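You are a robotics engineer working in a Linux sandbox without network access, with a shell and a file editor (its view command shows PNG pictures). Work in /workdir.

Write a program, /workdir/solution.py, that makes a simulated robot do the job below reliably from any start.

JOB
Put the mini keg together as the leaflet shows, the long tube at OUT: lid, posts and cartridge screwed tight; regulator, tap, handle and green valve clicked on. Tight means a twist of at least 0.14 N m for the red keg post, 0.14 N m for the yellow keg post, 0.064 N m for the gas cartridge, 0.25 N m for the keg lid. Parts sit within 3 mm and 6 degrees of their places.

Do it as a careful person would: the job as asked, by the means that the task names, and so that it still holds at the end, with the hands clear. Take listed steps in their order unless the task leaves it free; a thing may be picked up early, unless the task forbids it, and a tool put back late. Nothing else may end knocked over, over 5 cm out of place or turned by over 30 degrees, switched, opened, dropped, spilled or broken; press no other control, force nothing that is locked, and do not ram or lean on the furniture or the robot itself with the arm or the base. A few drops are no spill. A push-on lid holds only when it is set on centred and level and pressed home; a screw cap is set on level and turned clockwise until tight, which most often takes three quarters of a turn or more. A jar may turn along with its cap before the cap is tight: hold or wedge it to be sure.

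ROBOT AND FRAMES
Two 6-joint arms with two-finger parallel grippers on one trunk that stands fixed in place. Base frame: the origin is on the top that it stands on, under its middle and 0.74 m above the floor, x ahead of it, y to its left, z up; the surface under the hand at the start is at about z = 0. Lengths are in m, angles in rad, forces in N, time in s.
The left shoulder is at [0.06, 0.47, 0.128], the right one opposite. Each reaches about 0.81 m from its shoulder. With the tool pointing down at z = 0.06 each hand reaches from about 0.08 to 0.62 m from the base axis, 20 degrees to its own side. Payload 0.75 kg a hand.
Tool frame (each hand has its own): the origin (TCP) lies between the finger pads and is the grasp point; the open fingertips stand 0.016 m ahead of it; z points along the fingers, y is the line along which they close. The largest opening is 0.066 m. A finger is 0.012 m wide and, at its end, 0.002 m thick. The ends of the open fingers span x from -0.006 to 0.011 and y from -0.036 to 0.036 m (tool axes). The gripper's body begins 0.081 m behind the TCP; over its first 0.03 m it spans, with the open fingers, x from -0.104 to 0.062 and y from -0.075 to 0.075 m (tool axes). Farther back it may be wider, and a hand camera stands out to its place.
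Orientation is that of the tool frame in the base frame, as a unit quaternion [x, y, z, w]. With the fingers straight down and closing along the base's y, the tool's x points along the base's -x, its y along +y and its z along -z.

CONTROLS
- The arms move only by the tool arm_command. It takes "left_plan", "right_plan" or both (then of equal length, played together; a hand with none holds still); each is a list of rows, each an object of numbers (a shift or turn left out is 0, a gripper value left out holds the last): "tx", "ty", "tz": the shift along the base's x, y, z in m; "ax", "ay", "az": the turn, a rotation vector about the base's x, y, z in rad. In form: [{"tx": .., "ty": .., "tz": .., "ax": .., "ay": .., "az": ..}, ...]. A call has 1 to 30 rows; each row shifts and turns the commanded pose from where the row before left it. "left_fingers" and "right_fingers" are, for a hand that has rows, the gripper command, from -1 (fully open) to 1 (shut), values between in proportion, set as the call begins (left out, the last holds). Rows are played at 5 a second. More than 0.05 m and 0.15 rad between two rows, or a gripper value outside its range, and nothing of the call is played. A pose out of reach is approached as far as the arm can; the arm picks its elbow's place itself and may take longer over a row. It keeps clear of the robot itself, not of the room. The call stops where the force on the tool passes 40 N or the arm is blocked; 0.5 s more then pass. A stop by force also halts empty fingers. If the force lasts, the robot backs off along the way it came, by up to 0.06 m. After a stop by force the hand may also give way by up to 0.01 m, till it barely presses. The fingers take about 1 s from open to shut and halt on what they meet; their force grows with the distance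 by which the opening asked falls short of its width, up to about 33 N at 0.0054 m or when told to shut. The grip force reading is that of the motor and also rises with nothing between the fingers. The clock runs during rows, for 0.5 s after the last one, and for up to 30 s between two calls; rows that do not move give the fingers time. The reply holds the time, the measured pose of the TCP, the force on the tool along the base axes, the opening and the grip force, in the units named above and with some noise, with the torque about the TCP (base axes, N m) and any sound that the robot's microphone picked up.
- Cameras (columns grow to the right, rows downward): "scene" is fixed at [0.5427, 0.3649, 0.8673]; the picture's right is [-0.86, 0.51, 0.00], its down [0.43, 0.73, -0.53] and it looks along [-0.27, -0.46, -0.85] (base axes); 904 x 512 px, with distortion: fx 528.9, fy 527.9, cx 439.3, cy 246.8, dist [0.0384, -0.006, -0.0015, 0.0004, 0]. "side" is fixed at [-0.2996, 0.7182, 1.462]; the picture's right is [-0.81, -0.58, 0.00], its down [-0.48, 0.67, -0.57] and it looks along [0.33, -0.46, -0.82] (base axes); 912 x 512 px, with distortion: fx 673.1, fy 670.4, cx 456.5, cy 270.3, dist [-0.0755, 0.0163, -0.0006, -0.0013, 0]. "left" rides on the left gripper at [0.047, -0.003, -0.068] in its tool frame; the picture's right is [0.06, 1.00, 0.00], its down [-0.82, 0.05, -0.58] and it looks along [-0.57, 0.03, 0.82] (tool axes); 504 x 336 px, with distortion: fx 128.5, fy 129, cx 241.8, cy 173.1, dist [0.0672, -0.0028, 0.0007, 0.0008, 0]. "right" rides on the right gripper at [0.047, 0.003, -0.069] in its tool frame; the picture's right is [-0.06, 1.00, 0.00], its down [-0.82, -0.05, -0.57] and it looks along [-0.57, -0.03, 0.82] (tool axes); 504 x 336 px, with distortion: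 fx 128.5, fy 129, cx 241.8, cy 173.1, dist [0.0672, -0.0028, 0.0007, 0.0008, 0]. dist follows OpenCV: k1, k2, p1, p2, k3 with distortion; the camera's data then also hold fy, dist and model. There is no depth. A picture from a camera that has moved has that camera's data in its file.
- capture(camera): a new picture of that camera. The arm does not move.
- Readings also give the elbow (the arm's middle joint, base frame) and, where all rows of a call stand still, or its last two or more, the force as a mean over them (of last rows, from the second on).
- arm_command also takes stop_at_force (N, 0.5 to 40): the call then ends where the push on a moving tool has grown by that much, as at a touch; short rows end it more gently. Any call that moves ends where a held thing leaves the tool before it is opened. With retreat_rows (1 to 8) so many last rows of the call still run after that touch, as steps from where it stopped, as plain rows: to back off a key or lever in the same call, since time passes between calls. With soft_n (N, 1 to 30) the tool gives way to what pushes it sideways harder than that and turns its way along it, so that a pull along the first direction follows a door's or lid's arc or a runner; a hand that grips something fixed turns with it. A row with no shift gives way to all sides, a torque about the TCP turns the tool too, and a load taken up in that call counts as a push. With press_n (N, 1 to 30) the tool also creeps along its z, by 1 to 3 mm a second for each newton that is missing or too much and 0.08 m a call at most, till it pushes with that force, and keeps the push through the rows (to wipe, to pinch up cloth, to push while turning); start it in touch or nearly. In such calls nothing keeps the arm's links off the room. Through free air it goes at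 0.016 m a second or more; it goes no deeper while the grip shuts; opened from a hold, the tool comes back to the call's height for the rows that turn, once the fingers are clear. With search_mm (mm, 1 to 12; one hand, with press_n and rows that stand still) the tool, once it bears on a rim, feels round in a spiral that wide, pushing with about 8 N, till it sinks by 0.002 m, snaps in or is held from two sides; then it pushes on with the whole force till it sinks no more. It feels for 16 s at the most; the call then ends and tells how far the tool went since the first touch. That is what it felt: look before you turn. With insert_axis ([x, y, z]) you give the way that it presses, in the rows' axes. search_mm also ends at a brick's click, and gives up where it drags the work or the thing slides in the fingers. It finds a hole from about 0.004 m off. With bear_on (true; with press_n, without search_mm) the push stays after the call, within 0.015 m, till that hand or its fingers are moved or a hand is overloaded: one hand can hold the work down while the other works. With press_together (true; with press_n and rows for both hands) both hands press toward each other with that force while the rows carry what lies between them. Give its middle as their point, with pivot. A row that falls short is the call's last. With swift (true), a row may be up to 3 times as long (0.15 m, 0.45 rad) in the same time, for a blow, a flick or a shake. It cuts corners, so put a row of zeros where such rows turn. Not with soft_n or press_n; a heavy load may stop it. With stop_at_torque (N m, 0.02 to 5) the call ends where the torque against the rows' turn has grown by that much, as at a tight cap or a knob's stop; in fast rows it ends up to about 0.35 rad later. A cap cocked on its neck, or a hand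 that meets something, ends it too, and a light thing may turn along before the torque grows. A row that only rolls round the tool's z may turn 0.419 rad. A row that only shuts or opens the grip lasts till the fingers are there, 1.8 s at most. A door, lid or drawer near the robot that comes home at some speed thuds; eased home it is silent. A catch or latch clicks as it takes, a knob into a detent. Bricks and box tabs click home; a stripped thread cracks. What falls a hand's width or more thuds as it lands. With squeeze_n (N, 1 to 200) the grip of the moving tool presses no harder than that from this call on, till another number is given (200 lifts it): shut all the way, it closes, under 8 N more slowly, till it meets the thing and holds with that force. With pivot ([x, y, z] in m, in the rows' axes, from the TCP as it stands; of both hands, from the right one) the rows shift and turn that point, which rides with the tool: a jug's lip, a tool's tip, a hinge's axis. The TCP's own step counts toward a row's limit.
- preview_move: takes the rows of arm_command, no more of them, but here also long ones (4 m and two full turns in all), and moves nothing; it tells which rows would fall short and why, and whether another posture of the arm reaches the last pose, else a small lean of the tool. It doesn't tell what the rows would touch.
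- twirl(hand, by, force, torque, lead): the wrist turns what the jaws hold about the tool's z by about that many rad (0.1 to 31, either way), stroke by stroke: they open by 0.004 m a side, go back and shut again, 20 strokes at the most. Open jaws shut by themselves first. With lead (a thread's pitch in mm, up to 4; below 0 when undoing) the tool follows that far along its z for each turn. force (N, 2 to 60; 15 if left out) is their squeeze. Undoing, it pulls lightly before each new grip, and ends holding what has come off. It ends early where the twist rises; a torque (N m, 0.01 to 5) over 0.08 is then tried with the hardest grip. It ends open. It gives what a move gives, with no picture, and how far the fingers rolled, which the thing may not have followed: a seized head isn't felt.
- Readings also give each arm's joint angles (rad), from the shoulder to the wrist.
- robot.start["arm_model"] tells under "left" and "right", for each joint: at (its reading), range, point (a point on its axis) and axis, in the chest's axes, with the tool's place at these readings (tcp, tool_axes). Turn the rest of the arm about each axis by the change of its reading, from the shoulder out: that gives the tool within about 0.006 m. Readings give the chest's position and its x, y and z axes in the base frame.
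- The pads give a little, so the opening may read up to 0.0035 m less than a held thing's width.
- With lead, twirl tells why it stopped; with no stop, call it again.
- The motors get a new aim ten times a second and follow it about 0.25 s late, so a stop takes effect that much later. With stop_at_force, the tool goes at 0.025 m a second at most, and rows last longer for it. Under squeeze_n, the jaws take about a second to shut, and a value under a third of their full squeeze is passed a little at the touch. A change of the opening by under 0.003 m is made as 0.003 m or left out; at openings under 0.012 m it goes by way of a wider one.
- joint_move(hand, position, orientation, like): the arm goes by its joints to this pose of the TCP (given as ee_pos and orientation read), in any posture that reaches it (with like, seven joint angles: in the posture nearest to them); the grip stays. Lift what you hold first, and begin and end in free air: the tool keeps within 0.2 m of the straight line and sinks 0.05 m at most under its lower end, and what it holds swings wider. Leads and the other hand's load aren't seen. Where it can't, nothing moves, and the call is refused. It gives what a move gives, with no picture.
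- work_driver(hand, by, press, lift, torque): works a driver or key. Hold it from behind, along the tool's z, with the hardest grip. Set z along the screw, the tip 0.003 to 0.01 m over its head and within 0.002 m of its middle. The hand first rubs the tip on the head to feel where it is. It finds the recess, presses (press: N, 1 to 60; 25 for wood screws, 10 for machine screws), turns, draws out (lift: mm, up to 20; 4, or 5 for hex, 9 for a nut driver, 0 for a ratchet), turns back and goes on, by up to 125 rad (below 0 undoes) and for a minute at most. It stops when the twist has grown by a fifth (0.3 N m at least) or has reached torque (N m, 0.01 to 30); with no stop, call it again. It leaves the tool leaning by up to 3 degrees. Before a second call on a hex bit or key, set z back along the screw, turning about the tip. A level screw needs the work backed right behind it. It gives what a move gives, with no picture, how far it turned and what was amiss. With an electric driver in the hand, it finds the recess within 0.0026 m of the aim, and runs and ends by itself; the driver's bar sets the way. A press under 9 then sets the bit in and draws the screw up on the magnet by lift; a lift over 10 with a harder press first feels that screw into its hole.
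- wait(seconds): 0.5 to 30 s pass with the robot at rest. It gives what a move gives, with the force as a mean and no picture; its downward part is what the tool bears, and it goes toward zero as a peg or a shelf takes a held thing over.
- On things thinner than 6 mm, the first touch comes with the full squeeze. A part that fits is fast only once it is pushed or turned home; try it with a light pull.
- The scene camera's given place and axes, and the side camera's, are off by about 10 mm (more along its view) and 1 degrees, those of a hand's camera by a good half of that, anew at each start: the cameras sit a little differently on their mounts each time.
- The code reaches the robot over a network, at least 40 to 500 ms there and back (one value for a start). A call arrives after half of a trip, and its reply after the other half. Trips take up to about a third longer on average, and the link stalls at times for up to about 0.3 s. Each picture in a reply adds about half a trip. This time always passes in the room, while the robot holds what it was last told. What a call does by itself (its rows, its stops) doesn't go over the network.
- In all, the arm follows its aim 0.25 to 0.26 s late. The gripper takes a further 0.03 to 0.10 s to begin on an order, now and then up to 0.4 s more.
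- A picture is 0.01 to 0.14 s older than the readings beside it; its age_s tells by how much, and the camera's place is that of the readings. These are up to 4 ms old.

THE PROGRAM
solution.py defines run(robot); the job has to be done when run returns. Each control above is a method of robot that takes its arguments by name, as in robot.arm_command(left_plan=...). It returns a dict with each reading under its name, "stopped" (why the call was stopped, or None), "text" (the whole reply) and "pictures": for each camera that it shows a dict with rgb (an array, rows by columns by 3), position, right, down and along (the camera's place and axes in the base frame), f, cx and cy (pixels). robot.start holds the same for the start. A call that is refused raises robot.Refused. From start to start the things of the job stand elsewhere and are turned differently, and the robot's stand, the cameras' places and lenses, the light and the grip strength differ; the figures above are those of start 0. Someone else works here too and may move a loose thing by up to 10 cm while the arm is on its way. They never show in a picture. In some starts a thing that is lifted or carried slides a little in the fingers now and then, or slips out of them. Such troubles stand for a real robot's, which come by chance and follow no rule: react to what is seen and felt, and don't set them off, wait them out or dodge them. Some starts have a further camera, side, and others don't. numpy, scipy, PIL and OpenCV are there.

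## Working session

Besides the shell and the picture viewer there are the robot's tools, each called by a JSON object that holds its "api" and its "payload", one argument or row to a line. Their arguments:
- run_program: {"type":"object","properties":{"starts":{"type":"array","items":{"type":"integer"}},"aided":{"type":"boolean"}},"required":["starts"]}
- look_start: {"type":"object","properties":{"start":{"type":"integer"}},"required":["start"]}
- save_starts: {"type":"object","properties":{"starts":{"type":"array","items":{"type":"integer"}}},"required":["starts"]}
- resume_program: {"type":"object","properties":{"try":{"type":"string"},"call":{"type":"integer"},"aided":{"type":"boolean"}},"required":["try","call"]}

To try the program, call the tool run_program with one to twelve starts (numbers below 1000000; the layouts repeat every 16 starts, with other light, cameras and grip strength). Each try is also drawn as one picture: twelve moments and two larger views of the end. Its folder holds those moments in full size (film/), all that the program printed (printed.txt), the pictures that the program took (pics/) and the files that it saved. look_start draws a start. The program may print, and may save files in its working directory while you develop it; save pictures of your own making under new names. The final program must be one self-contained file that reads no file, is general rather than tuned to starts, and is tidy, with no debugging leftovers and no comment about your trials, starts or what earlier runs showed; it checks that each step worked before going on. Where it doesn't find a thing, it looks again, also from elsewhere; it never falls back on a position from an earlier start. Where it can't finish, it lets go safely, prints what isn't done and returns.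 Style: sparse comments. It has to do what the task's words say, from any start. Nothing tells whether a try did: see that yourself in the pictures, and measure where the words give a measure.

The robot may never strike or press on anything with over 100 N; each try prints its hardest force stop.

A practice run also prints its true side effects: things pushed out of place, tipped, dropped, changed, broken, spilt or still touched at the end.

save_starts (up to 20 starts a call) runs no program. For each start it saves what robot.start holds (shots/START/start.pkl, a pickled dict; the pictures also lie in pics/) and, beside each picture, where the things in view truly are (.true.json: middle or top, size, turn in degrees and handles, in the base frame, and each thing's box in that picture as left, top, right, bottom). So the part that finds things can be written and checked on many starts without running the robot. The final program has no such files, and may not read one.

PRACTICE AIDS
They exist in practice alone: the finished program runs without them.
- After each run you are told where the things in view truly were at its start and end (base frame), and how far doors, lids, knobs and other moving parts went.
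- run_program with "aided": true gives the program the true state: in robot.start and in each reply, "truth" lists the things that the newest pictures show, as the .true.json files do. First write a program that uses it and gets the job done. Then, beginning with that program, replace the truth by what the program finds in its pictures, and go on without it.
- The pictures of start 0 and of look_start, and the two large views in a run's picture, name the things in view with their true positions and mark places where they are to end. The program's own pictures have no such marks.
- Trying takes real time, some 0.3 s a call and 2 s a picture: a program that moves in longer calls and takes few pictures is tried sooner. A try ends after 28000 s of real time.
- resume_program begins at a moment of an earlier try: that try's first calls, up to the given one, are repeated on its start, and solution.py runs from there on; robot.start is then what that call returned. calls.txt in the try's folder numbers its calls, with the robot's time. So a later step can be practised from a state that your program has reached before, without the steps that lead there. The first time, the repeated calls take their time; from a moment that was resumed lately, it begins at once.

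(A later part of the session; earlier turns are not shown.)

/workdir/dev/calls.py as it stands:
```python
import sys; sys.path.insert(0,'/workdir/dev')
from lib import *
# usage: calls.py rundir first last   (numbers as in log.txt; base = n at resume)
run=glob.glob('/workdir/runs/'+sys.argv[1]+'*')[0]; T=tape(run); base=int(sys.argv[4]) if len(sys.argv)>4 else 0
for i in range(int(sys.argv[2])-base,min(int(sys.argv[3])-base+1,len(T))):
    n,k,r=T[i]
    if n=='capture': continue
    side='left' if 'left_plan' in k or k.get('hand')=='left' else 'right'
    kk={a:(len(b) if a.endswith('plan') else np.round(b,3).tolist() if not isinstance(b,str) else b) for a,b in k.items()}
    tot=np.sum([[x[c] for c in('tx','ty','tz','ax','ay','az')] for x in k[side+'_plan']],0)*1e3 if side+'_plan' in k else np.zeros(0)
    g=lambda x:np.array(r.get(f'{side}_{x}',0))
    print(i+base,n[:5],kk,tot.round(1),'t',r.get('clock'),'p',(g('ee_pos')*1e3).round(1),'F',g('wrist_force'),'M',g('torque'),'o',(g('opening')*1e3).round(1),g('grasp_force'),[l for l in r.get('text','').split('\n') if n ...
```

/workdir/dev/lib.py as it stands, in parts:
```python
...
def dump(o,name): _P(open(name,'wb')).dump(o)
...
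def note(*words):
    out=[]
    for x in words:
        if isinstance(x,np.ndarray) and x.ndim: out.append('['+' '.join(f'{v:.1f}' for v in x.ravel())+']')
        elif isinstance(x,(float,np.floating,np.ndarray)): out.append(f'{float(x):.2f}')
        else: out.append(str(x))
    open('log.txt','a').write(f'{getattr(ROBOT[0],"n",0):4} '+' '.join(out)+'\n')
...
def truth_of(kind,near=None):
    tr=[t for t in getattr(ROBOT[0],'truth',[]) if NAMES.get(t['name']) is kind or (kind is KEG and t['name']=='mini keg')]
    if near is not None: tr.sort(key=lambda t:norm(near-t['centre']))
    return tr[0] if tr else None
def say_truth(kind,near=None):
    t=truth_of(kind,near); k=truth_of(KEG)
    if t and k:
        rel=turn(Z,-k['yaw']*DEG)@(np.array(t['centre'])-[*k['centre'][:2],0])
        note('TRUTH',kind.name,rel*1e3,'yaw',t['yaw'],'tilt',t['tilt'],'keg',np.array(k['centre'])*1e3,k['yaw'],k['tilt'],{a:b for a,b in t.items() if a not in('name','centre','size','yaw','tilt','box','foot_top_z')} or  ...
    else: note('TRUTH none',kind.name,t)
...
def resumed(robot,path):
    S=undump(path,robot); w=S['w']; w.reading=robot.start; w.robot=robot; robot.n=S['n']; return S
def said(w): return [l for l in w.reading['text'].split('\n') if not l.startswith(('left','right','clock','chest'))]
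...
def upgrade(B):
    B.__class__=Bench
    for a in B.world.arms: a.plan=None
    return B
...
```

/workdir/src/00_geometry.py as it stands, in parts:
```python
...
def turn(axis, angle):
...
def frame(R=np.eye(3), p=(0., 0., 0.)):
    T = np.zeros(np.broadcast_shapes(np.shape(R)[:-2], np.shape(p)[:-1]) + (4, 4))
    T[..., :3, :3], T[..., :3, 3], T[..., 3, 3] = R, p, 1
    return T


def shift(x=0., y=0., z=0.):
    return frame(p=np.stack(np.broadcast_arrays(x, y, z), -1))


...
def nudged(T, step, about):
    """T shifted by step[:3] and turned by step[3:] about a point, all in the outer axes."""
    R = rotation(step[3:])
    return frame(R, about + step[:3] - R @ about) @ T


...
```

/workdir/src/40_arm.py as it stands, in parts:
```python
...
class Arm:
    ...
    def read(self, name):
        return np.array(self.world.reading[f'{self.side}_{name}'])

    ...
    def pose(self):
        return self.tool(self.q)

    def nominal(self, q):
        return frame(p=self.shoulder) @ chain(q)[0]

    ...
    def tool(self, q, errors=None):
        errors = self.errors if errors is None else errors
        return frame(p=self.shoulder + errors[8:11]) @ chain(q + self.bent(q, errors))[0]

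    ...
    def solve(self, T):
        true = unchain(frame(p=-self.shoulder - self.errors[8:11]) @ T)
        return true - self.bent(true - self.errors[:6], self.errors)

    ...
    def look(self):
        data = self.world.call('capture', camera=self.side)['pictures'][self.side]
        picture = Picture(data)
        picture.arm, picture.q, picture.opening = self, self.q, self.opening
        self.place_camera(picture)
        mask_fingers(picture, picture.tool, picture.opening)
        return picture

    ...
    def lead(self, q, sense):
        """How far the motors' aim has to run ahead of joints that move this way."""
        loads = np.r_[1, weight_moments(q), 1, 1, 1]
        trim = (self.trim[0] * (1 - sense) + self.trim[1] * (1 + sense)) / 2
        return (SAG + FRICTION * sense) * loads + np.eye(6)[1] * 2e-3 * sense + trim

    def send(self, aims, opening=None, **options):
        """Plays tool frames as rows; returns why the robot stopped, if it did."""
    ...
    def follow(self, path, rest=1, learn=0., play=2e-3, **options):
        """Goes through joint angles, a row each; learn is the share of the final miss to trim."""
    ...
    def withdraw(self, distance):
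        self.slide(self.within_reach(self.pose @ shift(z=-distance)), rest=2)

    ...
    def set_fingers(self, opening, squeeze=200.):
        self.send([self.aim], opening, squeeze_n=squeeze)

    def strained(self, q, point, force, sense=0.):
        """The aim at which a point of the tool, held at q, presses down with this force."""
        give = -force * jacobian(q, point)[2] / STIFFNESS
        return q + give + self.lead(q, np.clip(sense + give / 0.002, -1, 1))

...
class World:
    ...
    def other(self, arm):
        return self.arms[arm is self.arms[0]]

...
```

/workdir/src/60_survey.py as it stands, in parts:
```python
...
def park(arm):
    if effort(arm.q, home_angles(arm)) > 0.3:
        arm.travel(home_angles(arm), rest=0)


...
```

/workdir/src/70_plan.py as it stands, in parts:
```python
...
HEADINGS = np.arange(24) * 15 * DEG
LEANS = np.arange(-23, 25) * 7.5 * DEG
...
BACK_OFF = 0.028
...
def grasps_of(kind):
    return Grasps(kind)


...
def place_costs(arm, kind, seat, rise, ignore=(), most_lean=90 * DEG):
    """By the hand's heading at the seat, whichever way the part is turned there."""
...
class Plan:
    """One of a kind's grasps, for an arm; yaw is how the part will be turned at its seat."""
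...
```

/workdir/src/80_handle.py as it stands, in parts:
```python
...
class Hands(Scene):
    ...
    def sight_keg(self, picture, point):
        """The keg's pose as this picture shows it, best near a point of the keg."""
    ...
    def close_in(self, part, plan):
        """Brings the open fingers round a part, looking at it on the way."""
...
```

View /workdir/tmp/a.png

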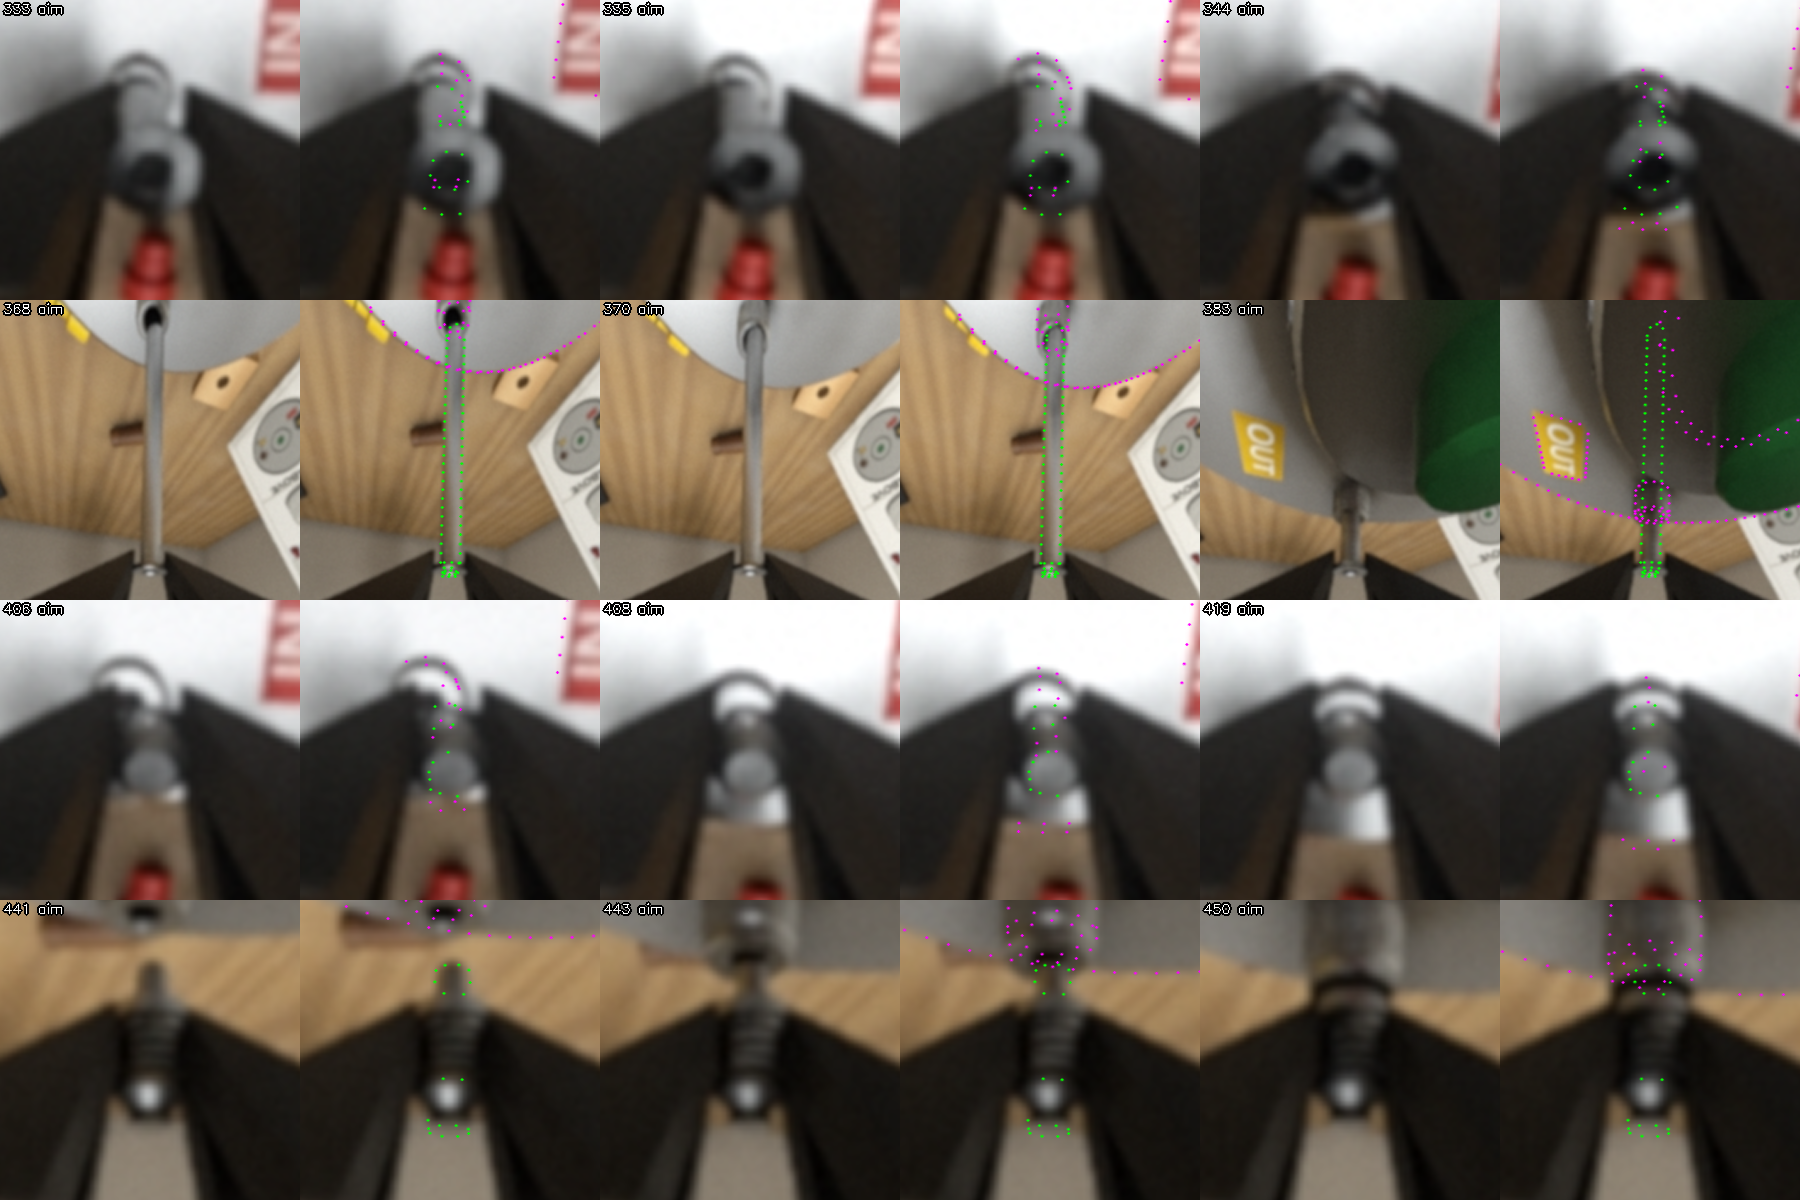

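```bash
cd /workdir && python - <<'E'
p='src/70_plan.py'; s=open(p).read()
s+='''

def best_stroke(arm, part, grip):
    """The longest arc of headings over which the hand can turn a seated part, and its grasp."""
    grasps, best = grasps_of(part.kind), (np.inf, None, None)
    cost = place_costs(arm, part.kind, part.pose, 0.005, [part], 15 * DEG)
    cost[~grasps.fits.reshape(grasps.shape)] = np.inf
    for lean, depth in zip(*np.nonzero(np.isfinite(cost[grip]).any(0))):
        own = np.tile(cost[grip, :, lean, depth], 2)
        for first, count in itertools.product(range(len(HEADINGS)), range(2, len(HEADINGS))):
            total = own[first:first + count].max() + 30 / count + 4 * abs(LEANS[lean]) + depth * -0.2
            if total < best[0]:
                best = total, (grip, (first + count - 1) % len(HEADINGS), lean, depth), HEADINGS[count - 1]
    return best
'''
open(p,'w').write(s)
E
cat > solution.py <<'E'
import sys; sys.path.insert(0,'/workdir/dev')
from lib import *
@guarded
def run(robot):
    S=resumed(robot,glob.glob('/workdir/runs/030*/state8.pkl')[0]); w=S['w']; keg=S['keg']; B=upgrade(S['B'])
    def save(n,**k): dump(dict(w=w,keg=keg,B=B,n=robot.n,**k),f'state{n}.pkl'); note('SAVED',n)
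    def screwtest(p,grip,squeeze,total,grow):
        kind=p.kind; opts=[(*best_stroke(a,p,grip),a) for a in w.arms]; cost,index,arc,arm=min(opts,key=lambda o:o[0])
        plan=Plan(arm,kind,index,cost); plan.tool=plan.tool@shift(TIP[0]); park(w.other(arm))
        note('stroke',arm.side,cost,arc/DEG,plan.lean/DEG,plan.depth*1e3)
        note('close',B.close_in(p,plan)*1e3)
        T0=arm.pose; axis=p.pose[:3,3]; done=0; log=[]
        def at(a): return nudged(T0,np.r_[0,0,-done/2/np.pi*.002,0,0,-a],axis)
        while done<total:
            arm.set_fingers(0,squeeze); note('shut',arm.opening*1e3,arm.read('grasp_force'),arm.read('torque')*100)
            a=0
            while a<arc-.01 and done<total:
                d=min(arc-a,30*DEG); path=arm.solve(np.array([at(a+d*k/4) for k in (1,2,3,4,4)])); a+=d; done+=d
                st=arm.send(arm.nominal(np.array([arm.strained(q,TIP,3.,np.eye(6)[5]) for q in path]))); snd=said(w); M=arm.read('torque')[2]; F=arm.read('wrist_force')[2]; lag=path[-1][5]-arm.q[5]; o=arm.opening
                arm.look(); t=truth_of(kind); log.append(f'{done/DEG:.0f}:M{M*100:.0f} F{F:.0f} l{lag*1e3:.0f} o{o*1e3:.1f} y{t["yaw"]:.0f} z{t["centre"][2]*1e3:.0f} k{truth_of(KEG)["yaw"]:.0f} {snd or ""}{st or ""}')
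            note(' | '.join(log)); log=[]
            arm.set_fingers(plan.width+.008)
            if done<total: arm.follow(arm.solve(np.array([at(x) for x in np.linspace(a,0,int(a/.14)+2)])))
            squeeze*=grow
        arm.withdraw(BACK_OFF+.01); arm.look(); say_truth(kind)
    red,yellow=B.seated[-2:]
    for p in (red,yellow): p.seat=p.seat@shift(z=-.0024); p.pose=keg.pose@p.seat
    screwtest(yellow,1,10,1300*DEG,1.45)
    screwtest(red,0,40,1000*DEG,1)
    save(9)
E
```

```text
(no output)
```

{"api": "resume_program", "payload": {
  "try": "030_start16",
  "call": 558,
  "aided": true
}}

```text
start 16: the program ran to its end; ended at 1058 s after 211 calls; force stops 1, the hardest at 40 N; side effects: none; picture: runs/031_start16/film.png
truly, at the start (base frame, m): mini keg middle [0.326, -0.062, 0.063], turned -90.0 degrees; short dip tube middle [0.519, 0.19, 0.018], turned -118.0 degrees; long dip tube middle [0.419, 0.212, 0.057], turned -100.0 degrees; poppet valve middle [0.361, 0.274, 0.013], turned -21.0 degrees; poppet valve middle [0.138, 0.19, 0.013], turned 131.0 degrees; lid gasket middle [0.328, -0.399, 0.003], turned 13.0 degrees; keg lid middle [0.258, -0.274, 0.007], turned 99.0 degrees; relief valve middle [0.459, -0.069, 0.009], turned 28.0 degrees; red keg post middle [0.312, 0.104, 0.013], turned -96.0 degrees; yellow keg post middle [0.283, -0.195, 0.013], turned 162.0 degrees; gas regulator middle [0.173, 0.004, 0.014], turned 138.0 degrees; tap coupler middle [0.175, -0.092, 0.01], turned -13.0 degrees; tap handle middle [0.356, -0.291, 0.011], turned -148.0 degrees; gas cartridge middle [0.253, 0.101, 0.036], turned -80.0 degrees; cartridge block middle [0.253, 0.101, 0.015], turned -80.0 degrees; tube block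 middle [0.41, 0.159, 0.011], turned -100.0 degrees
truly, at the end (base frame, m): mini keg middle [0.355, -0.062, 0.063], turned -77.0 degrees; short dip tube middle [0.342, -0.006, 0.108], turned -134.0 degrees; long dip tube middle [0.367, -0.119, 0.073], turned -37.0 degrees; poppet valve middle [0.368, -0.119, 0.132], turned 79.0 degrees; poppet valve middle [0.342, -0.006, 0.132], turned -64.0 degrees; lid gasket middle [0.355, -0.063, 0.115], turned -98.0 degrees; keg lid middle [0.355, -0.062, 0.125], turned -162.0 degrees; relief valve middle [0.355, -0.062, 0.136], turned -33.0 degrees; red keg post middle [0.342, -0.006, 0.129], turned -156.0 degrees; yellow keg post middle [0.367, -0.119, 0.13], turned 111.0 degrees; gas regulator middle [0.173, 0.004, 0.014], turned 138.0 degrees; tap coupler middle [0.175, -0.092, 0.01], turned -13.0 degrees; tap handle middle [0.356, -0.291, 0.011], turned -148.0 degrees; gas cartridge middle [0.253, 0.101, 0.036], turned -80.0 degrees; cartridge block middle [0.253, 0.101, 0.015], turned -80.0 degrees; tube block middle [0.41, 0.159, 0.011], turned -100.0 degrees
  [stop] 767 arm_command stopped in row 1 (right hand): the force on the tool passed its limit at 40 N (the readings are from after the stop); the commanded pose is now the measured one
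```

```bash
cd /workdir; cat > dev/log.sh <<'E'
#!/bin/bash
cat /workdir/runs/$1*/log.txt | sed 's/keg \[[^]]*\] -[0-9.]* 0 *$//; s/\.0\b//g; s/\.00\b//g' | cut -c1-${2:-600}
E
chmod +x dev/log.sh; dev/log.sh 031
```

```text
 558 stroke right 1.07 300 0 8
 561 pick fit 0.60 [-0.3 1 1.2 -0.5 0.6 0.2]
 563 pick fit 0.63 [-0.1 -0.1 -0.1 -0.5 0.4 0.2]
 565 pick fit 0.64 [0 0 -0 -0.7 0.9 -0.4]
 568 close [-0.3 0.2 1.7 1.1 -3.4 2]
 569 shut 17.40 8.20 [20 -6 0]
 589 30:M5 F7 l4 o17.4 y-132 z134 k-90  | 60:M5 F6 l2 o17.5 y-162 z133 k-90  | 90:M6 F8 l5 o17.5 y169 z133 k-90  | 120:M0 F8 l6 o17.4 y139 z133 k-90  | 150:M1 F7 l5 o17.4 y109 z133 k-90  | 180:M5 F9 l8 o17.4 y79 z133 k-90  | 210:M5 F8 l4 o17.4 y49 z133 k-90  | 240:M5 F9 l4 o17.4 y19 z133 k-90  | 270:M1 F8 l5 o17.4 y-11 z133 k-90  | 300:M-1 F8 l1 o17.4 y-41 z132 k-90 
 593 shut 23.40 12.70 [-5 -3 0]
 613 330:M7 F8 l8 o23.4 y-65 z132 k-90  | 360:M3 F11 l9 o23.4 y-95 z132 k-90  | 390:M3 F9 l8 o23.4 y-125 z132 k-90  | 420:M3 F7 l6 o23.4 y-155 z132 k-90  | 450:M5 F8 l7 o23.4 y175 z132 k-90  | 480:M5 F5 l-3 o23.5 y145 z132 k-90  | 510:M3 F4 l2 o23.5 y115 z132 k-90  | 540:M5 F3 l4 o23.5 y85 z131 k-90  | 570:M3 F3 l9 o23.5 y55 z131 k-90  | 600:M4 F3 l3 o23.5 y25 z131 k-90 
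 617 shut 23.70 19.20 [-6 -2 -4]
 637 630:M5 F7 l1 o23.3 y65 z131 k-90  | 660:M-1 F12 l4 o23.3 y35 z131 k-90  | 690:M4 F11 l5 o23.3 y6 z131 k-90  | 720:M7 F9 l3 o23.3 y-24 z131 k-90  | 750:M4 F6 l7 o23.3 y-52 z131 k-90  | 780:M5 F5 l2 o23.3 y-82 z131 k-90  | 810:M1 F5 l-0 o23.3 y-112 z131 k-90  | 840:M-1 F5 l-5 o23.3 y-143 z131 k-90  | 870:M6 F5 l9 o23.3 y-172 z130 k-90  | 900:M0 F4 l1 o23.3 y158 z130 k-90 
 641 shut 16.80 33 [0 -6 0]
 661 930:M3 F12 l4 o16.8 y1 z131 k-84  | 960:M11 F10 l0 o16.9 y-29 z131 k-85  | 990:M9 F8 l7 o16.9 y-59 z131 k-87  | 1020:M10 F7 l3 o16.9 y-90 z131 k-88  | 1050:M10 F10 l7 o16.8 y-119 z131 k-89  | 1080:M3 F8 l-5 o16.8 y-150 z130 k-89  | 1110:M-1 F8 l-1 o16.8 y-180 z130 k-89  | 1140:M3 F11 l-1 o16.8 y150 z130 k-89  | 1170:M9 F12 l12 o16.8 y121 z130 k-89  | 1200:M7 F15 l-1 o16.8 y91 z130 k-89 
 665 shut 0 25.90 [1 -8 -1]
 673 1230:M4 F2 l-6 o0 y112 z130 k-77  | 1260:M0 F-1 l-7 o0 y112 z130 k-77  | 1290:M-2 F1 l-9 o0 y112 z130 k-77  | 1320:M2 F1 l-13 o0 y112 z130 k-77 
 676 TRUTH yellow post [57.5 0.1 130] yaw 112 tilt 0 
 676 stroke right 2.01 300 0 11
 678 pick fit 0.38 [7.5 0.7 -1.8 -0.2 0.3 -0]
 680 pick fit 0.63 [6.9 -2.4 1.8 -0.5 0.6 0]
 682 pick fit 0.67 [-0 -0.1 0.3 -0 0.5 -0.8]
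 685 close [-0.3 -0.4 0.7 -2.3 1.4 6.2]
 686 shut 23.10 33.70 [12 -9 4]
 706 30:M0 F11 l-4 o23.1 y110 z134 k-77  | 60:M3 F14 l-2 o23.1 y80 z133 k-77  | 90:M-1 F7 l-2 o23.1 y50 z133 k-77  | 120:M3 F9 l-1 o23.1 y21 z133 k-77  | 150:M2 F6 l1 o23.1 y-9 z133 k-77  | 180:M1 F9 l-3 o23 y-39 z133 k-77  | 210:M3 F7 l-5 o23 y-69 z133 k-77  | 240:M2 F6 l-1 o23 y-99 z133 k-77  | 270:M2 F14 l-3 o23 y-129 z133 k-77  | 300:M4 F7 l-4 o23 y-159 z132 k-77 
 710 shut 24.30 32.80 [7 -6 1]
 730 330:M1 F6 l-4 o24.2 y171 z132 k-77  | 360:M7 F9 l-4 o24.2 y141 z132 k-77  | 390:M5 F7 l-7 o24.2 y110 z132 k-77  | 420:M0 F8 l-8 o24.1 y80 z132 k-77  | 450:M1 F12 l-6 o24.1 y50 z132 k-77  | 480:M7 F8 l-5 o24 y20 z132 k-77  | 510:M3 F8 l-5 o24 y-11 z132 k-77  | 540:M1 F7 l-4 o23.9 y-41 z131 k-77  | 570:M3 F12 l-3 o23.9 y-71 z131 k-77  | 600:M5 F9 l-4 o23.9 y-102 z131 k-77 
 734 shut 24.40 33.10 [18 -8 -2]
 754 630:M7 F14 l-6 o24.4 y-131 z131 k-77  | 660:M7 F9 l-9 o24.4 y-161 z131 k-77  | 690:M6 F9 l-5 o24.3 y170 z131 k-77  | 720:M5 F12 l-3 o24.3 y141 z131 k-77  | 750:M4 F11 l-10 o24.3 y111 z131 k-77  | 780:M3 F9 l-10 o24.3 y81 z130 k-77  | 810:M4 F8 l-13 o24.3 y51 z130 k-77  | 840:M-1 F13 l-8 o24.3 y22 z130 k-77  | 870:M6 F8 l-8 o24.2 y-8 z130 k-77  | 900:M4 F10 l-4 o24 y-37 z130 k-77 
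 758 shut 23.10 33.30 [-2 -11 -1]
 766 930:M4 F14 l-11 o23.1 y-65 z130 k-77  | 960:M8 F8 l-9 o23.1 y-95 z130 k-77  | 990:M4 F12 l-12 o23.1 y-126 z130 k-77  | 1020:M2 F12 l-7 o23.1 y-155 z129 k-77 
 769 TRUTH red post [-57.5 -0.1 129] yaw -156 tilt 0 
 769 SAVED 9
```

```bash
cd /workdir && python dev/calls.py 031 659 666 558 | cut -c1-330; python dev/calls.py 031 763 768 558 | cut -c1-330; python dev/calls.py 031 587 594 558 | cut -c1-330;  python dev/calls.py 031 635 642 558 | cut -c1-330
```

```text
660 arm_c {'right_plan': 5} [   0.2   -0.1   -0.2   10.     7.1 -523.5] t 926.0 p [ 337.5 -128.1  144.5] F [ -2.5 -12.   15.3] M [-0.05  0.12  0.07] o 16.8 32.7 ["right joints allow a turn about the tool's z of: [0.524, -5.585]"]
662 arm_c {'right_plan': 1, 'squeeze_n': 200.0, 'right_fingers': 0.23} [0. 0. 0. 0. 0. 0.] t 927.4 p [ 335.7 -127.4  145. ] F [-1.  -0.9 -0.7] M [-0.03  0.   -0.02] o 25.8 0.2 ["right joints allow a turn about the tool's z of: [0.524, -5.411]"]
663 arm_c {'right_plan': 30} [   2.2    1.8    8.5 -126.8 -167.3 3991.6] t 934.0 p [ 325.1 -114.6  142.2] F [-3.1 -3.9 -0.5] M [-0.02 -0.05  0.03] o 25.8 0.1 ["right joints allow a turn about the tool's z of: [4.538, -1.571]"]
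664 arm_c {'right_plan': 10} [   0.5    0.3   -1.6  -42.5  -37.  1241. ] t 936.5 p [ 326.6 -114.3  140.3] F [-2.8 -3.7 -0.6] M [ 0.05  0.02 -0.02] o 25.8 0.0 ["right joints allow a turn about the tool's z of: [5.76, -0.349]"]
665 arm_c {'right_plan': 1, 'squeeze_n': 44.205, 'right_fingers': 1.0} [ 0. -0.  0.  0.  0.  0.] t 937.7 p [ 326.8 -114.2  140.5] F [-2.6 -4.5 -1.4] M [ 0.01 -0.08 -0.01] o 0.0 25.9 ["right joints allow a turn about the tool's z of: [5.76, -0.349]"]
666 arm_c {'right_plan': 5} [  -2.7   -2.6   -7.1   -3.6   20.9 -527.1] t 939.3 p [ 326.2 -114.7  136. ] F [0.9 1.8 1.9] M [-0.1   0.04  0.04] o 0.0 25.7 ["right joints allow a turn about the tool's z of: [5.236, -0.873]"]
763 arm_c {'right_plan': 5} [  -0.1   -0.2   -0.2    9.7    8.7 -523.4] t 1053.3 p [341.4  -3.1 130.9] F [-3.1 -6.7 12. ] M [-0.02  0.2   0.04] o 23.1 33.2 ["right joints allow a turn about the tool's z of: [4.014, -1.92]"]
765 arm_c {'right_plan': 5} [  -0.2   -0.1   -0.2    9.7    8.7 -523.4] t 1054.9 p [340.3  -3.6 130.9] F [-4.  -6.9 11.9] M [-0.01  0.26  0.02] o 23.1 33.2 ["right joints allow a turn about the tool's z of: [3.491, -2.443]"]
767 arm_c {'right_plan': 1, 'squeeze_n': 200.0, 'right_fingers': -0.024} [ 0. -0.  0.  0.  0.  0.] t 1055.8 p [342.5  -4.  128.4] F [-3.  -4.8 -0.8] M [0.11 0.07 0.02] o 29.1 0.0 ["right joints allow a turn about the tool's z of: [3.491, -2.443]", 'stops so far: 1, the hardest at 40 N', 'stopped in row 1 (right hand): the force 
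768 arm_c {'right_plan': 8} [  0.3   1.7  46.4  17.1 -10.3   0.2] t 1058.0 p [342.2  -0.9 177.3] F [-6.1 -8.3 -2.7] M [ 0.12 -0.02  0.  ] o 27.9 0.1 ["right joints allow a turn about the tool's z of: [3.491, -2.443]", 'stops so far: 1, the hardest at 40 N']
588 arm_c {'right_plan': 5} [   0.2   -0.1   -0.2   10.     7.1 -523.5] t 840.1 p [ 325.6 -116.1  147.2] F [-2.6 -4.5  7.6] M [ 0.13  0.02 -0.01] o 17.4 7.5 ["right joints allow a turn about the tool's z of: [0.524, -5.585]"]
590 arm_c {'right_plan': 1, 'squeeze_n': 200.0, 'right_fingers': 0.23} [0. 0. 0. 0. 0. 0.] t 842.0 p [ 324.6 -115.5  147.2] F [-0.5 -1.1  0.4] M [-0.04  0.   -0.03] o 25.4 0.1 ["right joints allow a turn about the tool's z of: [0.524, -5.585]"]
591 arm_c {'right_plan': 30} [   2.1    1.7    8.5 -132.4 -168.4 3991.5] t 848.6 p [ 325.2 -114.7  148.5] F [-2.7 -3.8 -0.3] M [-0.08  0.   -0.01] o 25.4 0.1 ["right joints allow a turn about the tool's z of: [4.538, -1.571]"]
592 arm_c {'right_plan': 10} [   0.5    0.3   -1.6  -42.4  -37.1 1240.9] t 851.2 p [ 327.4 -114.5  145.9] F [-3.2 -5.  -1.4] M [ 0.09 -0.02 -0.02] o 25.4 0.1 ["right joints allow a turn about the tool's z of: [5.76, -0.349]"]
593 arm_c {'right_plan': 1, 'squeeze_n': 14.5, 'right_fingers': 1.0} [-0. -0.  0.  0.  0.  0.] t 852.1 p [ 327.4 -114.3  146. ] F [-2.4 -2.7 -0.6] M [-0.05 -0.03  0.  ] o 23.4 12.7 ["right joints allow a turn about the tool's z of: [5.76, -0.349]"]
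594 arm_c {'right_plan': 5} [  -2.7   -2.6   -7.1   -3.6   20.9 -527.1] t 853.8 p [ 328.2 -115.2  144.8] F [1.7 0.9 7.5] M [-0.06 -0.03  0.07] o 23.4 13.1 ["right joints allow a turn about the tool's z of: [5.236, -0.873]"]
636 arm_c {'right_plan': 5} [   0.2   -0.1   -0.2   10.     7.1 -523.5] t 897.2 p [ 325.7 -112.9  141.7] F [1.3 0.6 4.3] M [-0.03  0.08  0.  ] o 23.3 17.5 ["right joints allow a turn about the tool's z of: [0.524, -5.585]"]
638 arm_c {'right_plan': 1, 'squeeze_n': 200.0, 'right_fingers': 0.23} [0. 0. 0. 0. 0. 0.] t 899.1 p [ 325.7 -112.9  141.7] F [-1.1 -1.4 -0.6] M [ 0.03 -0.08  0.01] o 25.3 0.0 ["right joints allow a turn about the tool's z of: [0.524, -5.585]"]
639 arm_c {'right_plan': 30} [   2.1    1.7    8.5 -138.5 -176.7 3990.9] t 905.7 p [ 345.1 -127.6  145.7] F [ 2.2 -6.8 -1.5] M [ 0.04 -0.15 -0.12] o 25.7 1.1 ["right joints allow a turn about the tool's z of: [4.538, -1.571]"]
640 arm_c {'right_plan': 10} [   0.5    0.3   -1.6  -42.4  -37.1 1240.9] t 908.2 p [ 334.7 -118.4  145.8] F [-0.2 -3.3  3. ] M [-0.05 -0.07  0.  ] o 25.5 1.2 ["right joints allow a turn about the tool's z of: [5.76, -0.349]"]
641 arm_c {'right_plan': 1, 'squeeze_n': 30.486, 'right_fingers': 1.0} [0. 0. 0. 0. 0. 0.] t 909.2 p [ 334.8 -119.   145.8] F [-0.7 -5.1  4.8] M [ 0.   -0.06  0.  ] o 16.8 33.0 ["right joints allow a turn about the tool's z of: [5.76, -0.349]"]
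642 arm_c {'right_plan': 5} [  -2.7   -2.6   -7.1   -3.6   20.9 -527.1] t 910.8 p [ 334.2 -116.2  145.9] F [ 4.2  3.6 11.6] M [-0.37  0.17  0.03] o 16.8 33.1 ["right joints allow a turn about the tool's z of: [5.236, -0.873]"]
```

```bash
cd /workdir && cat > solution.py <<'E'
import sys; sys.path.insert(0,'/workdir/dev')
from lib import *
@guarded
def run(robot):
    S=resumed(robot,glob.glob('/workdir/runs/031*/state9.pkl')[0]); w=S['w']; keg=S['keg']; B=upgrade(S['B'])
    def save(n,**k): dump(dict(w=w,keg=keg,B=B,n=robot.n,**k),f'state{n}.pkl'); note('SAVED',n)
    def screwtest(p,grip,squeezes,stepdeg,most=300):
        kind=p.kind; opts=[(*best_stroke(a,p,grip),a) for a in w.arms]; cost,index,arc,arm=min(opts,key=lambda o:o[0]); index=(*index[:3],1); arc=min(arc,most*DEG)
        plan=Plan(arm,kind,index,cost); plan.tool=plan.tool@shift(TIP[0]); park(w.other(arm))
        note('stroke',arm.side,cost,arc/DEG,plan.lean/DEG,plan.depth*1e3); log=[]
        for squeeze in squeezes:
            note('close',B.close_in(p,plan)*1e3)
            T0=p.pose@plan.tool; axis=p.pose[:3,3]
            def at(a): return nudged(T0,np.r_[0,0,0,0,0,-a],axis)
            arm.set_fingers(0,squeeze); note('shut',arm.opening*1e3,arm.read('grasp_force'),arm.read('torque')*100)
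            a=0
            while a<arc-.01:
                d=min(arc-a,stepdeg*DEG); path=arm.solve(np.array([at(a+d*k/3) for k in (1,2,3,3)])); a+=d
                st=arm.send(arm.nominal(np.array([arm.strained(q,TIP,1.,np.eye(6)[5]) for q in path]))); snd=[x for x in said(w) if 'heard' in x]; M=arm.read('torque')[2]; F=arm.read('wrist_force')[2]; lag=path[-1][5]-arm.q[5]; o=arm.opening
                arm.look(); t=truth_of(kind); log.append(f'{a/DEG:.0f}:M{M*100:.0f} F{F:.0f} l{lag*1e3:.0f} o{o*1e3:.1f} y{t["yaw"]:.0f} z{t["centre"][2]*1e3:.0f} k{truth_of(KEG)["yaw"]:.0f} {snd or ""}{st or ""}')
            note('|'.join(log)); log=[]
            arm.follow([arm.q]); arm.set_fingers(plan.width+.016); arm.withdraw(BACK_OFF+.01)
        arm.look(); say_truth(kind)
    red,yellow=B.seated[-2:]
    for p in (red,yellow): p.seat=p.seat@shift(z=-.004)
    arm=w.arms[0]; B.sight_keg(arm.look(),KEG.middle); keg.pose=frame(turn(Z,-77*DEG),(.355,-.061,0)); B.sight_keg(arm.look(),KEG.middle)
    screwtest(yellow,1,(8,16,200),20,200)
    save(10)
    screwtest(red,0,(200,200),15,200)
E
```

```text
(no output)
```

{"api": "resume_program", "payload": {
  "try": "031_start16",
  "call": 769,
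  "aided": true
}}

```text
start 16: the program ran to its end; ended at 1140 s after 76 calls; force stops 1, the hardest at 40 N; side effects: none; picture: runs/032_start16/film.png
truly, at the start (base frame, m): mini keg middle [0.326, -0.062, 0.063], turned -90.0 degrees; short dip tube middle [0.519, 0.19, 0.018], turned -118.0 degrees; long dip tube middle [0.419, 0.212, 0.057], turned -100.0 degrees; poppet valve middle [0.361, 0.274, 0.013], turned -21.0 degrees; poppet valve middle [0.138, 0.19, 0.013], turned 131.0 degrees; lid gasket middle [0.328, -0.399, 0.003], turned 13.0 degrees; keg lid middle [0.258, -0.274, 0.007], turned 99.0 degrees; relief valve middle [0.459, -0.069, 0.009], turned 28.0 degrees; red keg post middle [0.312, 0.104, 0.013], turned -96.0 degrees; yellow keg post middle [0.283, -0.195, 0.013], turned 162.0 degrees; gas regulator middle [0.173, 0.004, 0.014], turned 138.0 degrees; tap coupler middle [0.175, -0.092, 0.01], turned -13.0 degrees; tap handle middle [0.356, -0.291, 0.011], turned -148.0 degrees; gas cartridge middle [0.253, 0.101, 0.036], turned -80.0 degrees; cartridge block middle [0.253, 0.101, 0.015], turned -80.0 degrees; tube block middle [0.41, 0.159, 0.011], turned -100.0 degrees
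truly, at the end (base frame, m): mini keg middle [0.364, -0.06, 0.063], turned -71.0 degrees; poppet valve middle [0.383, -0.115, 0.132], turned 85.0 degrees; poppet valve middle [0.345, -0.006, 0.132], turned -57.0 degrees; lid gasket middle [0.365, -0.06, 0.115], turned -92.0 degrees; keg lid middle [0.364, -0.06, 0.125], turned -155.0 degrees; relief valve middle [0.364, -0.06, 0.136], turned -27.0 degrees; red keg post middle [0.345, -0.005, 0.129], turned -149.0 degrees; yellow keg post middle [0.383, -0.115, 0.129], turned -88.0 degrees; gas regulator middle [0.173, 0.004, 0.014], turned 138.0 degrees; tap coupler middle [0.175, -0.092, 0.01], turned -13.0 degrees; tap handle middle [0.356, -0.291, 0.011], turned -148.0 degrees; gas cartridge middle [0.253, 0.101, 0.036], turned -80.0 degrees; valve block middle [0.428, -0.2, 0.008], turned -90.0 degrees; keg leaflet middle [0.587, -0.06, 0.133], turned -90.0 degrees; cartridge block middle [0.253, 0.101, 0.015], turned -80.0 degrees; white lead middle [0.329, 0.384, 0.003]
  [stop] 832 arm_command stopped in row 4 (right hand): the held thing left the tool; the commanded pose is now the measured one
EXC Trouble('the yellow post is not where it was')
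```

```bash
cd /workdir; dev/log.sh 032 800 | grep -v 'pick fit'
```

```text
 770 keg 0.09 [-0.3 0.9 -1 -0.1 -2.1 38.4]
 771 keg 0.50 [-2.7 -4.9 -1.2 10.3 -1.1 8.9]
 771 stroke right 1.10 200 0 11
 783 close [-0.8 0.6 1.4 3.9 6.1 -5.9]
 784 shut 17.20 8.10 [8 -2 -1]
 804 20:M5 F3 l10 o16.4 y107 z130 k-77 |40:M6 F-1 l8 o16.4 y87 z130 k-77 |60:M5 F-0 l3 o16.4 y67 z130 k-77 |80:M6 F-0 l8 o16.4 y47 z130 k-77 |100:M3 F2 l4 o16.4 y27 z130 k-77 |120:M6 F2 l7 o16.4 y7 z130 k-77 |140:M6 F2 l7 o16.4 y-13 z130 k-77 |160:M4 F2 l8 o16.4 y-33 z129 k-77 |180:M4 F3 l5 o16.4 y-53 z129 k-77 |200:M5 F1 l12 o16.4 y-73 z129 k-77 
 818 close [1 1.1 0.9 3.1 -5.6 -0.3]
 819 shut 17.20 14.10 [19 -3 -5]
 839 20:M1 F1 l1 o16.2 y-78 z129 k-77 |40:M20 F6 l27 o16.1 y-90 z129 k-77 |60:M14 F6 l18 o16.9 y-92 z129 k-77 |80:M9 F7 l12 o15.6 y-92 z129 k-77 |100:M14 F8 l20 o13.5 y-93 z129 k-77 |120:M2 F2 l7 o6 y-90 z129 k-73 |140:M1 F-2 l27 o0 y-89 z129 k-72 stopped in row 4 (right hand): the held thing left the tool; the commanded pose is now the measured one|160:M0 F-0 l-6 o0 y-88 z129 k-71 |180:M0 F-2 l-5 o0 y-88 z129 k-71 |200:M0 F0 l-6 o0 y-88 z129 k-71 
 845 Traceback (most recent call last):
  File "/workdir/dev/lib.py", line 121, in run
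    try: f(robot)
         ~^^^^^^^
  File "solution.py", line 27, in run
    screwtest(yellow,1,(8,16,200),20,200)
    ~~~~~~~~~^^^^^^^^^^^^^^^^^^^^^^^^^^^^
  File "solution.py", line 12, in screwtest
    note('close',B.close_in(p,plan)*1e3)
                 ~~~~~~~~~~^^^^^^^^
  File "/workdir/src/80_handle.py", line 72, in close_in
    goal = look()
  File "/workdir/src/80_handle.py", line 61, in look
    raise Trouble(f'the {part.kind.name} is not where it was')
lib.Trouble: the yellow post is not where it was
```

```bash
cd /workdir && cat > solution.py <<'E'
import sys; sys.path.insert(0,'/workdir/dev')
from lib import *
@guarded
def run(robot):
    S=resumed(robot,glob.glob('/workdir/runs/031*/state9.pkl')[0]); w=S['w']; keg=S['keg']; B=upgrade(S['B'])
    def save(n,**k): dump(dict(w=w,keg=keg,B=B,n=robot.n,**k),f'state{n}.pkl'); note('SAVED',n)
    def screwtest(p,grip,tries,most=300):
        kind=p.kind; opts=[(*best_stroke(a,p,grip),a) for a in w.arms]; cost,index,arc,arm=min(opts,key=lambda o:o[0]); index=(*index[:3],1); arc=min(arc,most*DEG)
        plan=Plan(arm,kind,index,cost); plan.tool=plan.tool@shift(TIP[0]); park(w.other(arm))
        note('stroke',arm.side,cost,arc/DEG,plan.lean/DEG,plan.depth*1e3)
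        note('close',B.close_in(p,plan)*1e3)
        T0=p.pose@plan.tool; axis=p.pose[:3,3]; q0=arm.q
        def at(a): return nudged(T0,np.r_[0,0,0,0,0,-a],axis)
        arm.set_fingers(0,200); note('shut',arm.opening*1e3,arm.read('grasp_force'),arm.read('torque')*100); arm.look(); say_truth(kind)
        for limit,pace,length in tries:
            a=arm.q[5]-q0[5]; way=np.arange(a+pace,min(arc,a+length*DEG),pace)[:30]
            st=arm.follow(arm.solve(np.array([at(x) for x in way])),rest=0,stop_at_torque=limit,stop_at_force=40) if 0 else arm.send(arm.nominal(np.array([q+arm.lead(q,np.eye(6)[5]) for q in arm.solve(np.array([at(x) for x in way]))])),stop_at_torque=limit)
            snd=[x for x in said(w) if 'heard' in x]; M=arm.read('torque')[2]; F=arm.read('wrist_force'); o=arm.opening
            arm.look(); t=truth_of(kind); note(limit,pace,'turned',(arm.q[5]-q0[5])/DEG,'M',M,F,'o',o*1e3,'yaw',t['yaw'],'keg',truth_of(KEG)['yaw'],snd,st)
        arm.follow([arm.q]); arm.set_fingers(plan.width+.016); arm.withdraw(BACK_OFF+.01)
        arm.look(); say_truth(kind)
    red,yellow=B.seated[-2:]
    for p in (red,yellow): p.seat=p.seat@shift(z=-.004)
    arm=w.arms[0]; keg.pose=frame(turn(Z,-77*DEG),(.353,-.065,0)); B.sight_keg(arm.look(),KEG.middle)
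    screwtest(yellow,1,[(.2,.1,170),(.2,.06,90),(.2,.03,40)])
    screwtest(red,1,[(.2,.1,170)])
    save(10)
    screwtest(red,0,[(.15,.02,20),(.25,.02,20),(.35,.02,20),(.45,.02,20),(.6,.02,20),(.8,.02,20)])
E
```

```text
(no output)
```

{"api": "resume_program", "payload": {
  "try": "031_start16",
  "call": 769,
  "aided": true
}}

```text
start 16: the program ran to its end; ended at 1159 s after 66 calls; force stops 0; side effects: none; picture: runs/033_start16/film.png
truly, at the start (base frame, m): mini keg middle [0.326, -0.062, 0.063], turned -90.0 degrees; short dip tube middle [0.519, 0.19, 0.018], turned -118.0 degrees; long dip tube middle [0.419, 0.212, 0.057], turned -100.0 degrees; poppet valve middle [0.361, 0.274, 0.013], turned -21.0 degrees; poppet valve middle [0.138, 0.19, 0.013], turned 131.0 degrees; lid gasket middle [0.328, -0.399, 0.003], turned 13.0 degrees; keg lid middle [0.258, -0.274, 0.007], turned 99.0 degrees; relief valve middle [0.459, -0.069, 0.009], turned 28.0 degrees; red keg post middle [0.312, 0.104, 0.013], turned -96.0 degrees; yellow keg post middle [0.283, -0.195, 0.013], turned 162.0 degrees; gas regulator middle [0.173, 0.004, 0.014], turned 138.0 degrees; tap coupler middle [0.175, -0.092, 0.01], turned -13.0 degrees; tap handle middle [0.356, -0.291, 0.011], turned -148.0 degrees; gas cartridge middle [0.253, 0.101, 0.036], turned -80.0 degrees; cartridge block middle [0.253, 0.101, 0.015], turned -80.0 degrees; tube block middle [0.41, 0.159, 0.011], turned -100.0 degrees
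truly, at the end (base frame, m): mini keg middle [0.338, -0.064, 0.063], turned -99.0 degrees; poppet valve middle [0.347, -0.007, 0.132], turned -86.0 degrees; lid gasket middle [0.338, -0.064, 0.115], turned -120.0 degrees; keg lid middle [0.338, -0.064, 0.125], turned 177.0 degrees; relief valve middle [0.338, -0.064, 0.136], turned -55.0 degrees; red keg post middle [0.347, -0.007, 0.129], turned 103.0 degrees; yellow keg post middle [0.329, -0.121, 0.129], turned -124.0 degrees; gas regulator middle [0.173, 0.004, 0.014], turned 138.0 degrees; tap coupler middle [0.175, -0.092, 0.01], turned -13.0 degrees; tap handle middle [0.356, -0.291, 0.011], turned -148.0 degrees; gas cartridge middle [0.253, 0.101, 0.036], turned -80.0 degrees; cartridge block middle [0.253, 0.101, 0.015], turned -80.0 degrees; tube block middle [0.41, 0.159, 0.011], turned -100.0 degrees; keg leaflet middle [0.587, -0.06, 0.133], turned -90.0 degrees; white lead middle [0.329, 0.384, 0.003]; white plug middle [0.309, 0.481, 0.006], turned -180.0 degrees
  [stop] 783 arm_command stopped in row 19 (right hand): the torque grew by the amount asked; the commanded pose is now the measured one
  [stop] 785 arm_command stopped in row 9 (right hand): the torque grew by the amount asked; the commanded pose is now the measured one
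  [stop] 804 arm_command stopped in row 14 (right hand): the torque grew by the amount asked; the commanded pose is now the measured one
  [stop] 820 arm_command stopped in row 9 (right hand): the torque grew by the amount asked; the commanded pose is now the measured one
```

```bash
cd /workdir; dev/log.sh 033 330 | grep -v 'pick fit'
```

```text
 770 keg 0.52 [-0.7 -1.5 -1.3 10.7 -4.7 7.1]
 770 stroke right 1.10 285 0 11
 778 close [-0.6 0 -0.1 0.2 2.6 0.3]
 779 shut 16.60 33.30 [-3 -1 -1]
 780 TRUTH yellow post [58.2 -1.1 130] yaw 112 tilt 0 
 782 0.20 0.10 turned 165.76 M 0.03 [-1 -1.3 -4.9] o 16.60 yaw -53 keg -77 [] None
 784 0.20 0.06 turned 224.66 M -0.08 [-1.7 -2.3 -3.7] o 15.70 yaw -97 keg -77 [] stopped in row 19 (right hand): the torque grew by the amount asked; the commanded pose is now the measured one
 786 0.20 0.03 turned 234 M -0.02 [-2.1 -1.2 -3.5] o 15.80 yaw -103 keg -77 [] stopped in row 9 (right hand): the torque grew by the amount asked; the commanded pose is now the measured one
 790 TRUTH yellow post [58.2 -1.1 129] yaw -103 tilt 0 
 790 stroke right 3.52 300 0 11
 801 close [0.2 0.1 0.6 0.8 1.4 3.8]
 802 shut 15.70 32.90 [3 -6 -2]
 803 TRUTH red post [-57.5 -0.1 129] yaw -156 tilt 0 
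 805 0.20 0.10 turned 72.48 M -0.09 [1.2 3.8 1.2] o 15.70 yaw 130 keg -77 [] stopped in row 14 (right hand): the torque grew by the amount asked; the commanded pose is now the measured one
 809 TRUTH red post [-57.5 -0.1 129] yaw 130 tilt 0 
 809 SAVED 10
 809 stroke right 2.85 300 0 11
 817 close [0.1 0.2 0.9 1.2 2 -6]
 818 shut 24.10 32.30 [6 -3 -1]
 819 TRUTH red post [-57.5 -0.1 129] yaw 130 tilt 0 
 821 0.15 0.02 turned 8.71 M 0 [1.6 3.9 3] o 23 yaw 130 keg -77 [] stopped in row 9 (right hand): the torque grew by the amount asked; the commanded pose is now the measured one
 823 0.25 0.02 turned 24.41 M 0.58 [0.9 -6.4 -13.4] o 23.30 yaw 118 keg -84 [] None
 825 0.35 0.02 turned 40.51 M 0.51 [-2.3 -11.1 -16.6] o 24.20 yaw 109 keg -92 [] None
 827 0.45 0.02 turned 59.30 M 0.12 [-4.5 -10.8 -16] o 23.10 yaw 115 keg -87 [] None
 829 0.60 0.02 turned 74.48 M 0.62 [1.1 -3.5 -8.2] o 22.40 yaw 114 keg -88 [] None
 831 0.80 0.02 turned 91.79 M 0.39 [1.7 -3.5 -12] o 22.70 yaw 103 keg -99 [] None
 835 TRUTH red post [-57.7 -0 129] yaw 103 tilt 0 
```

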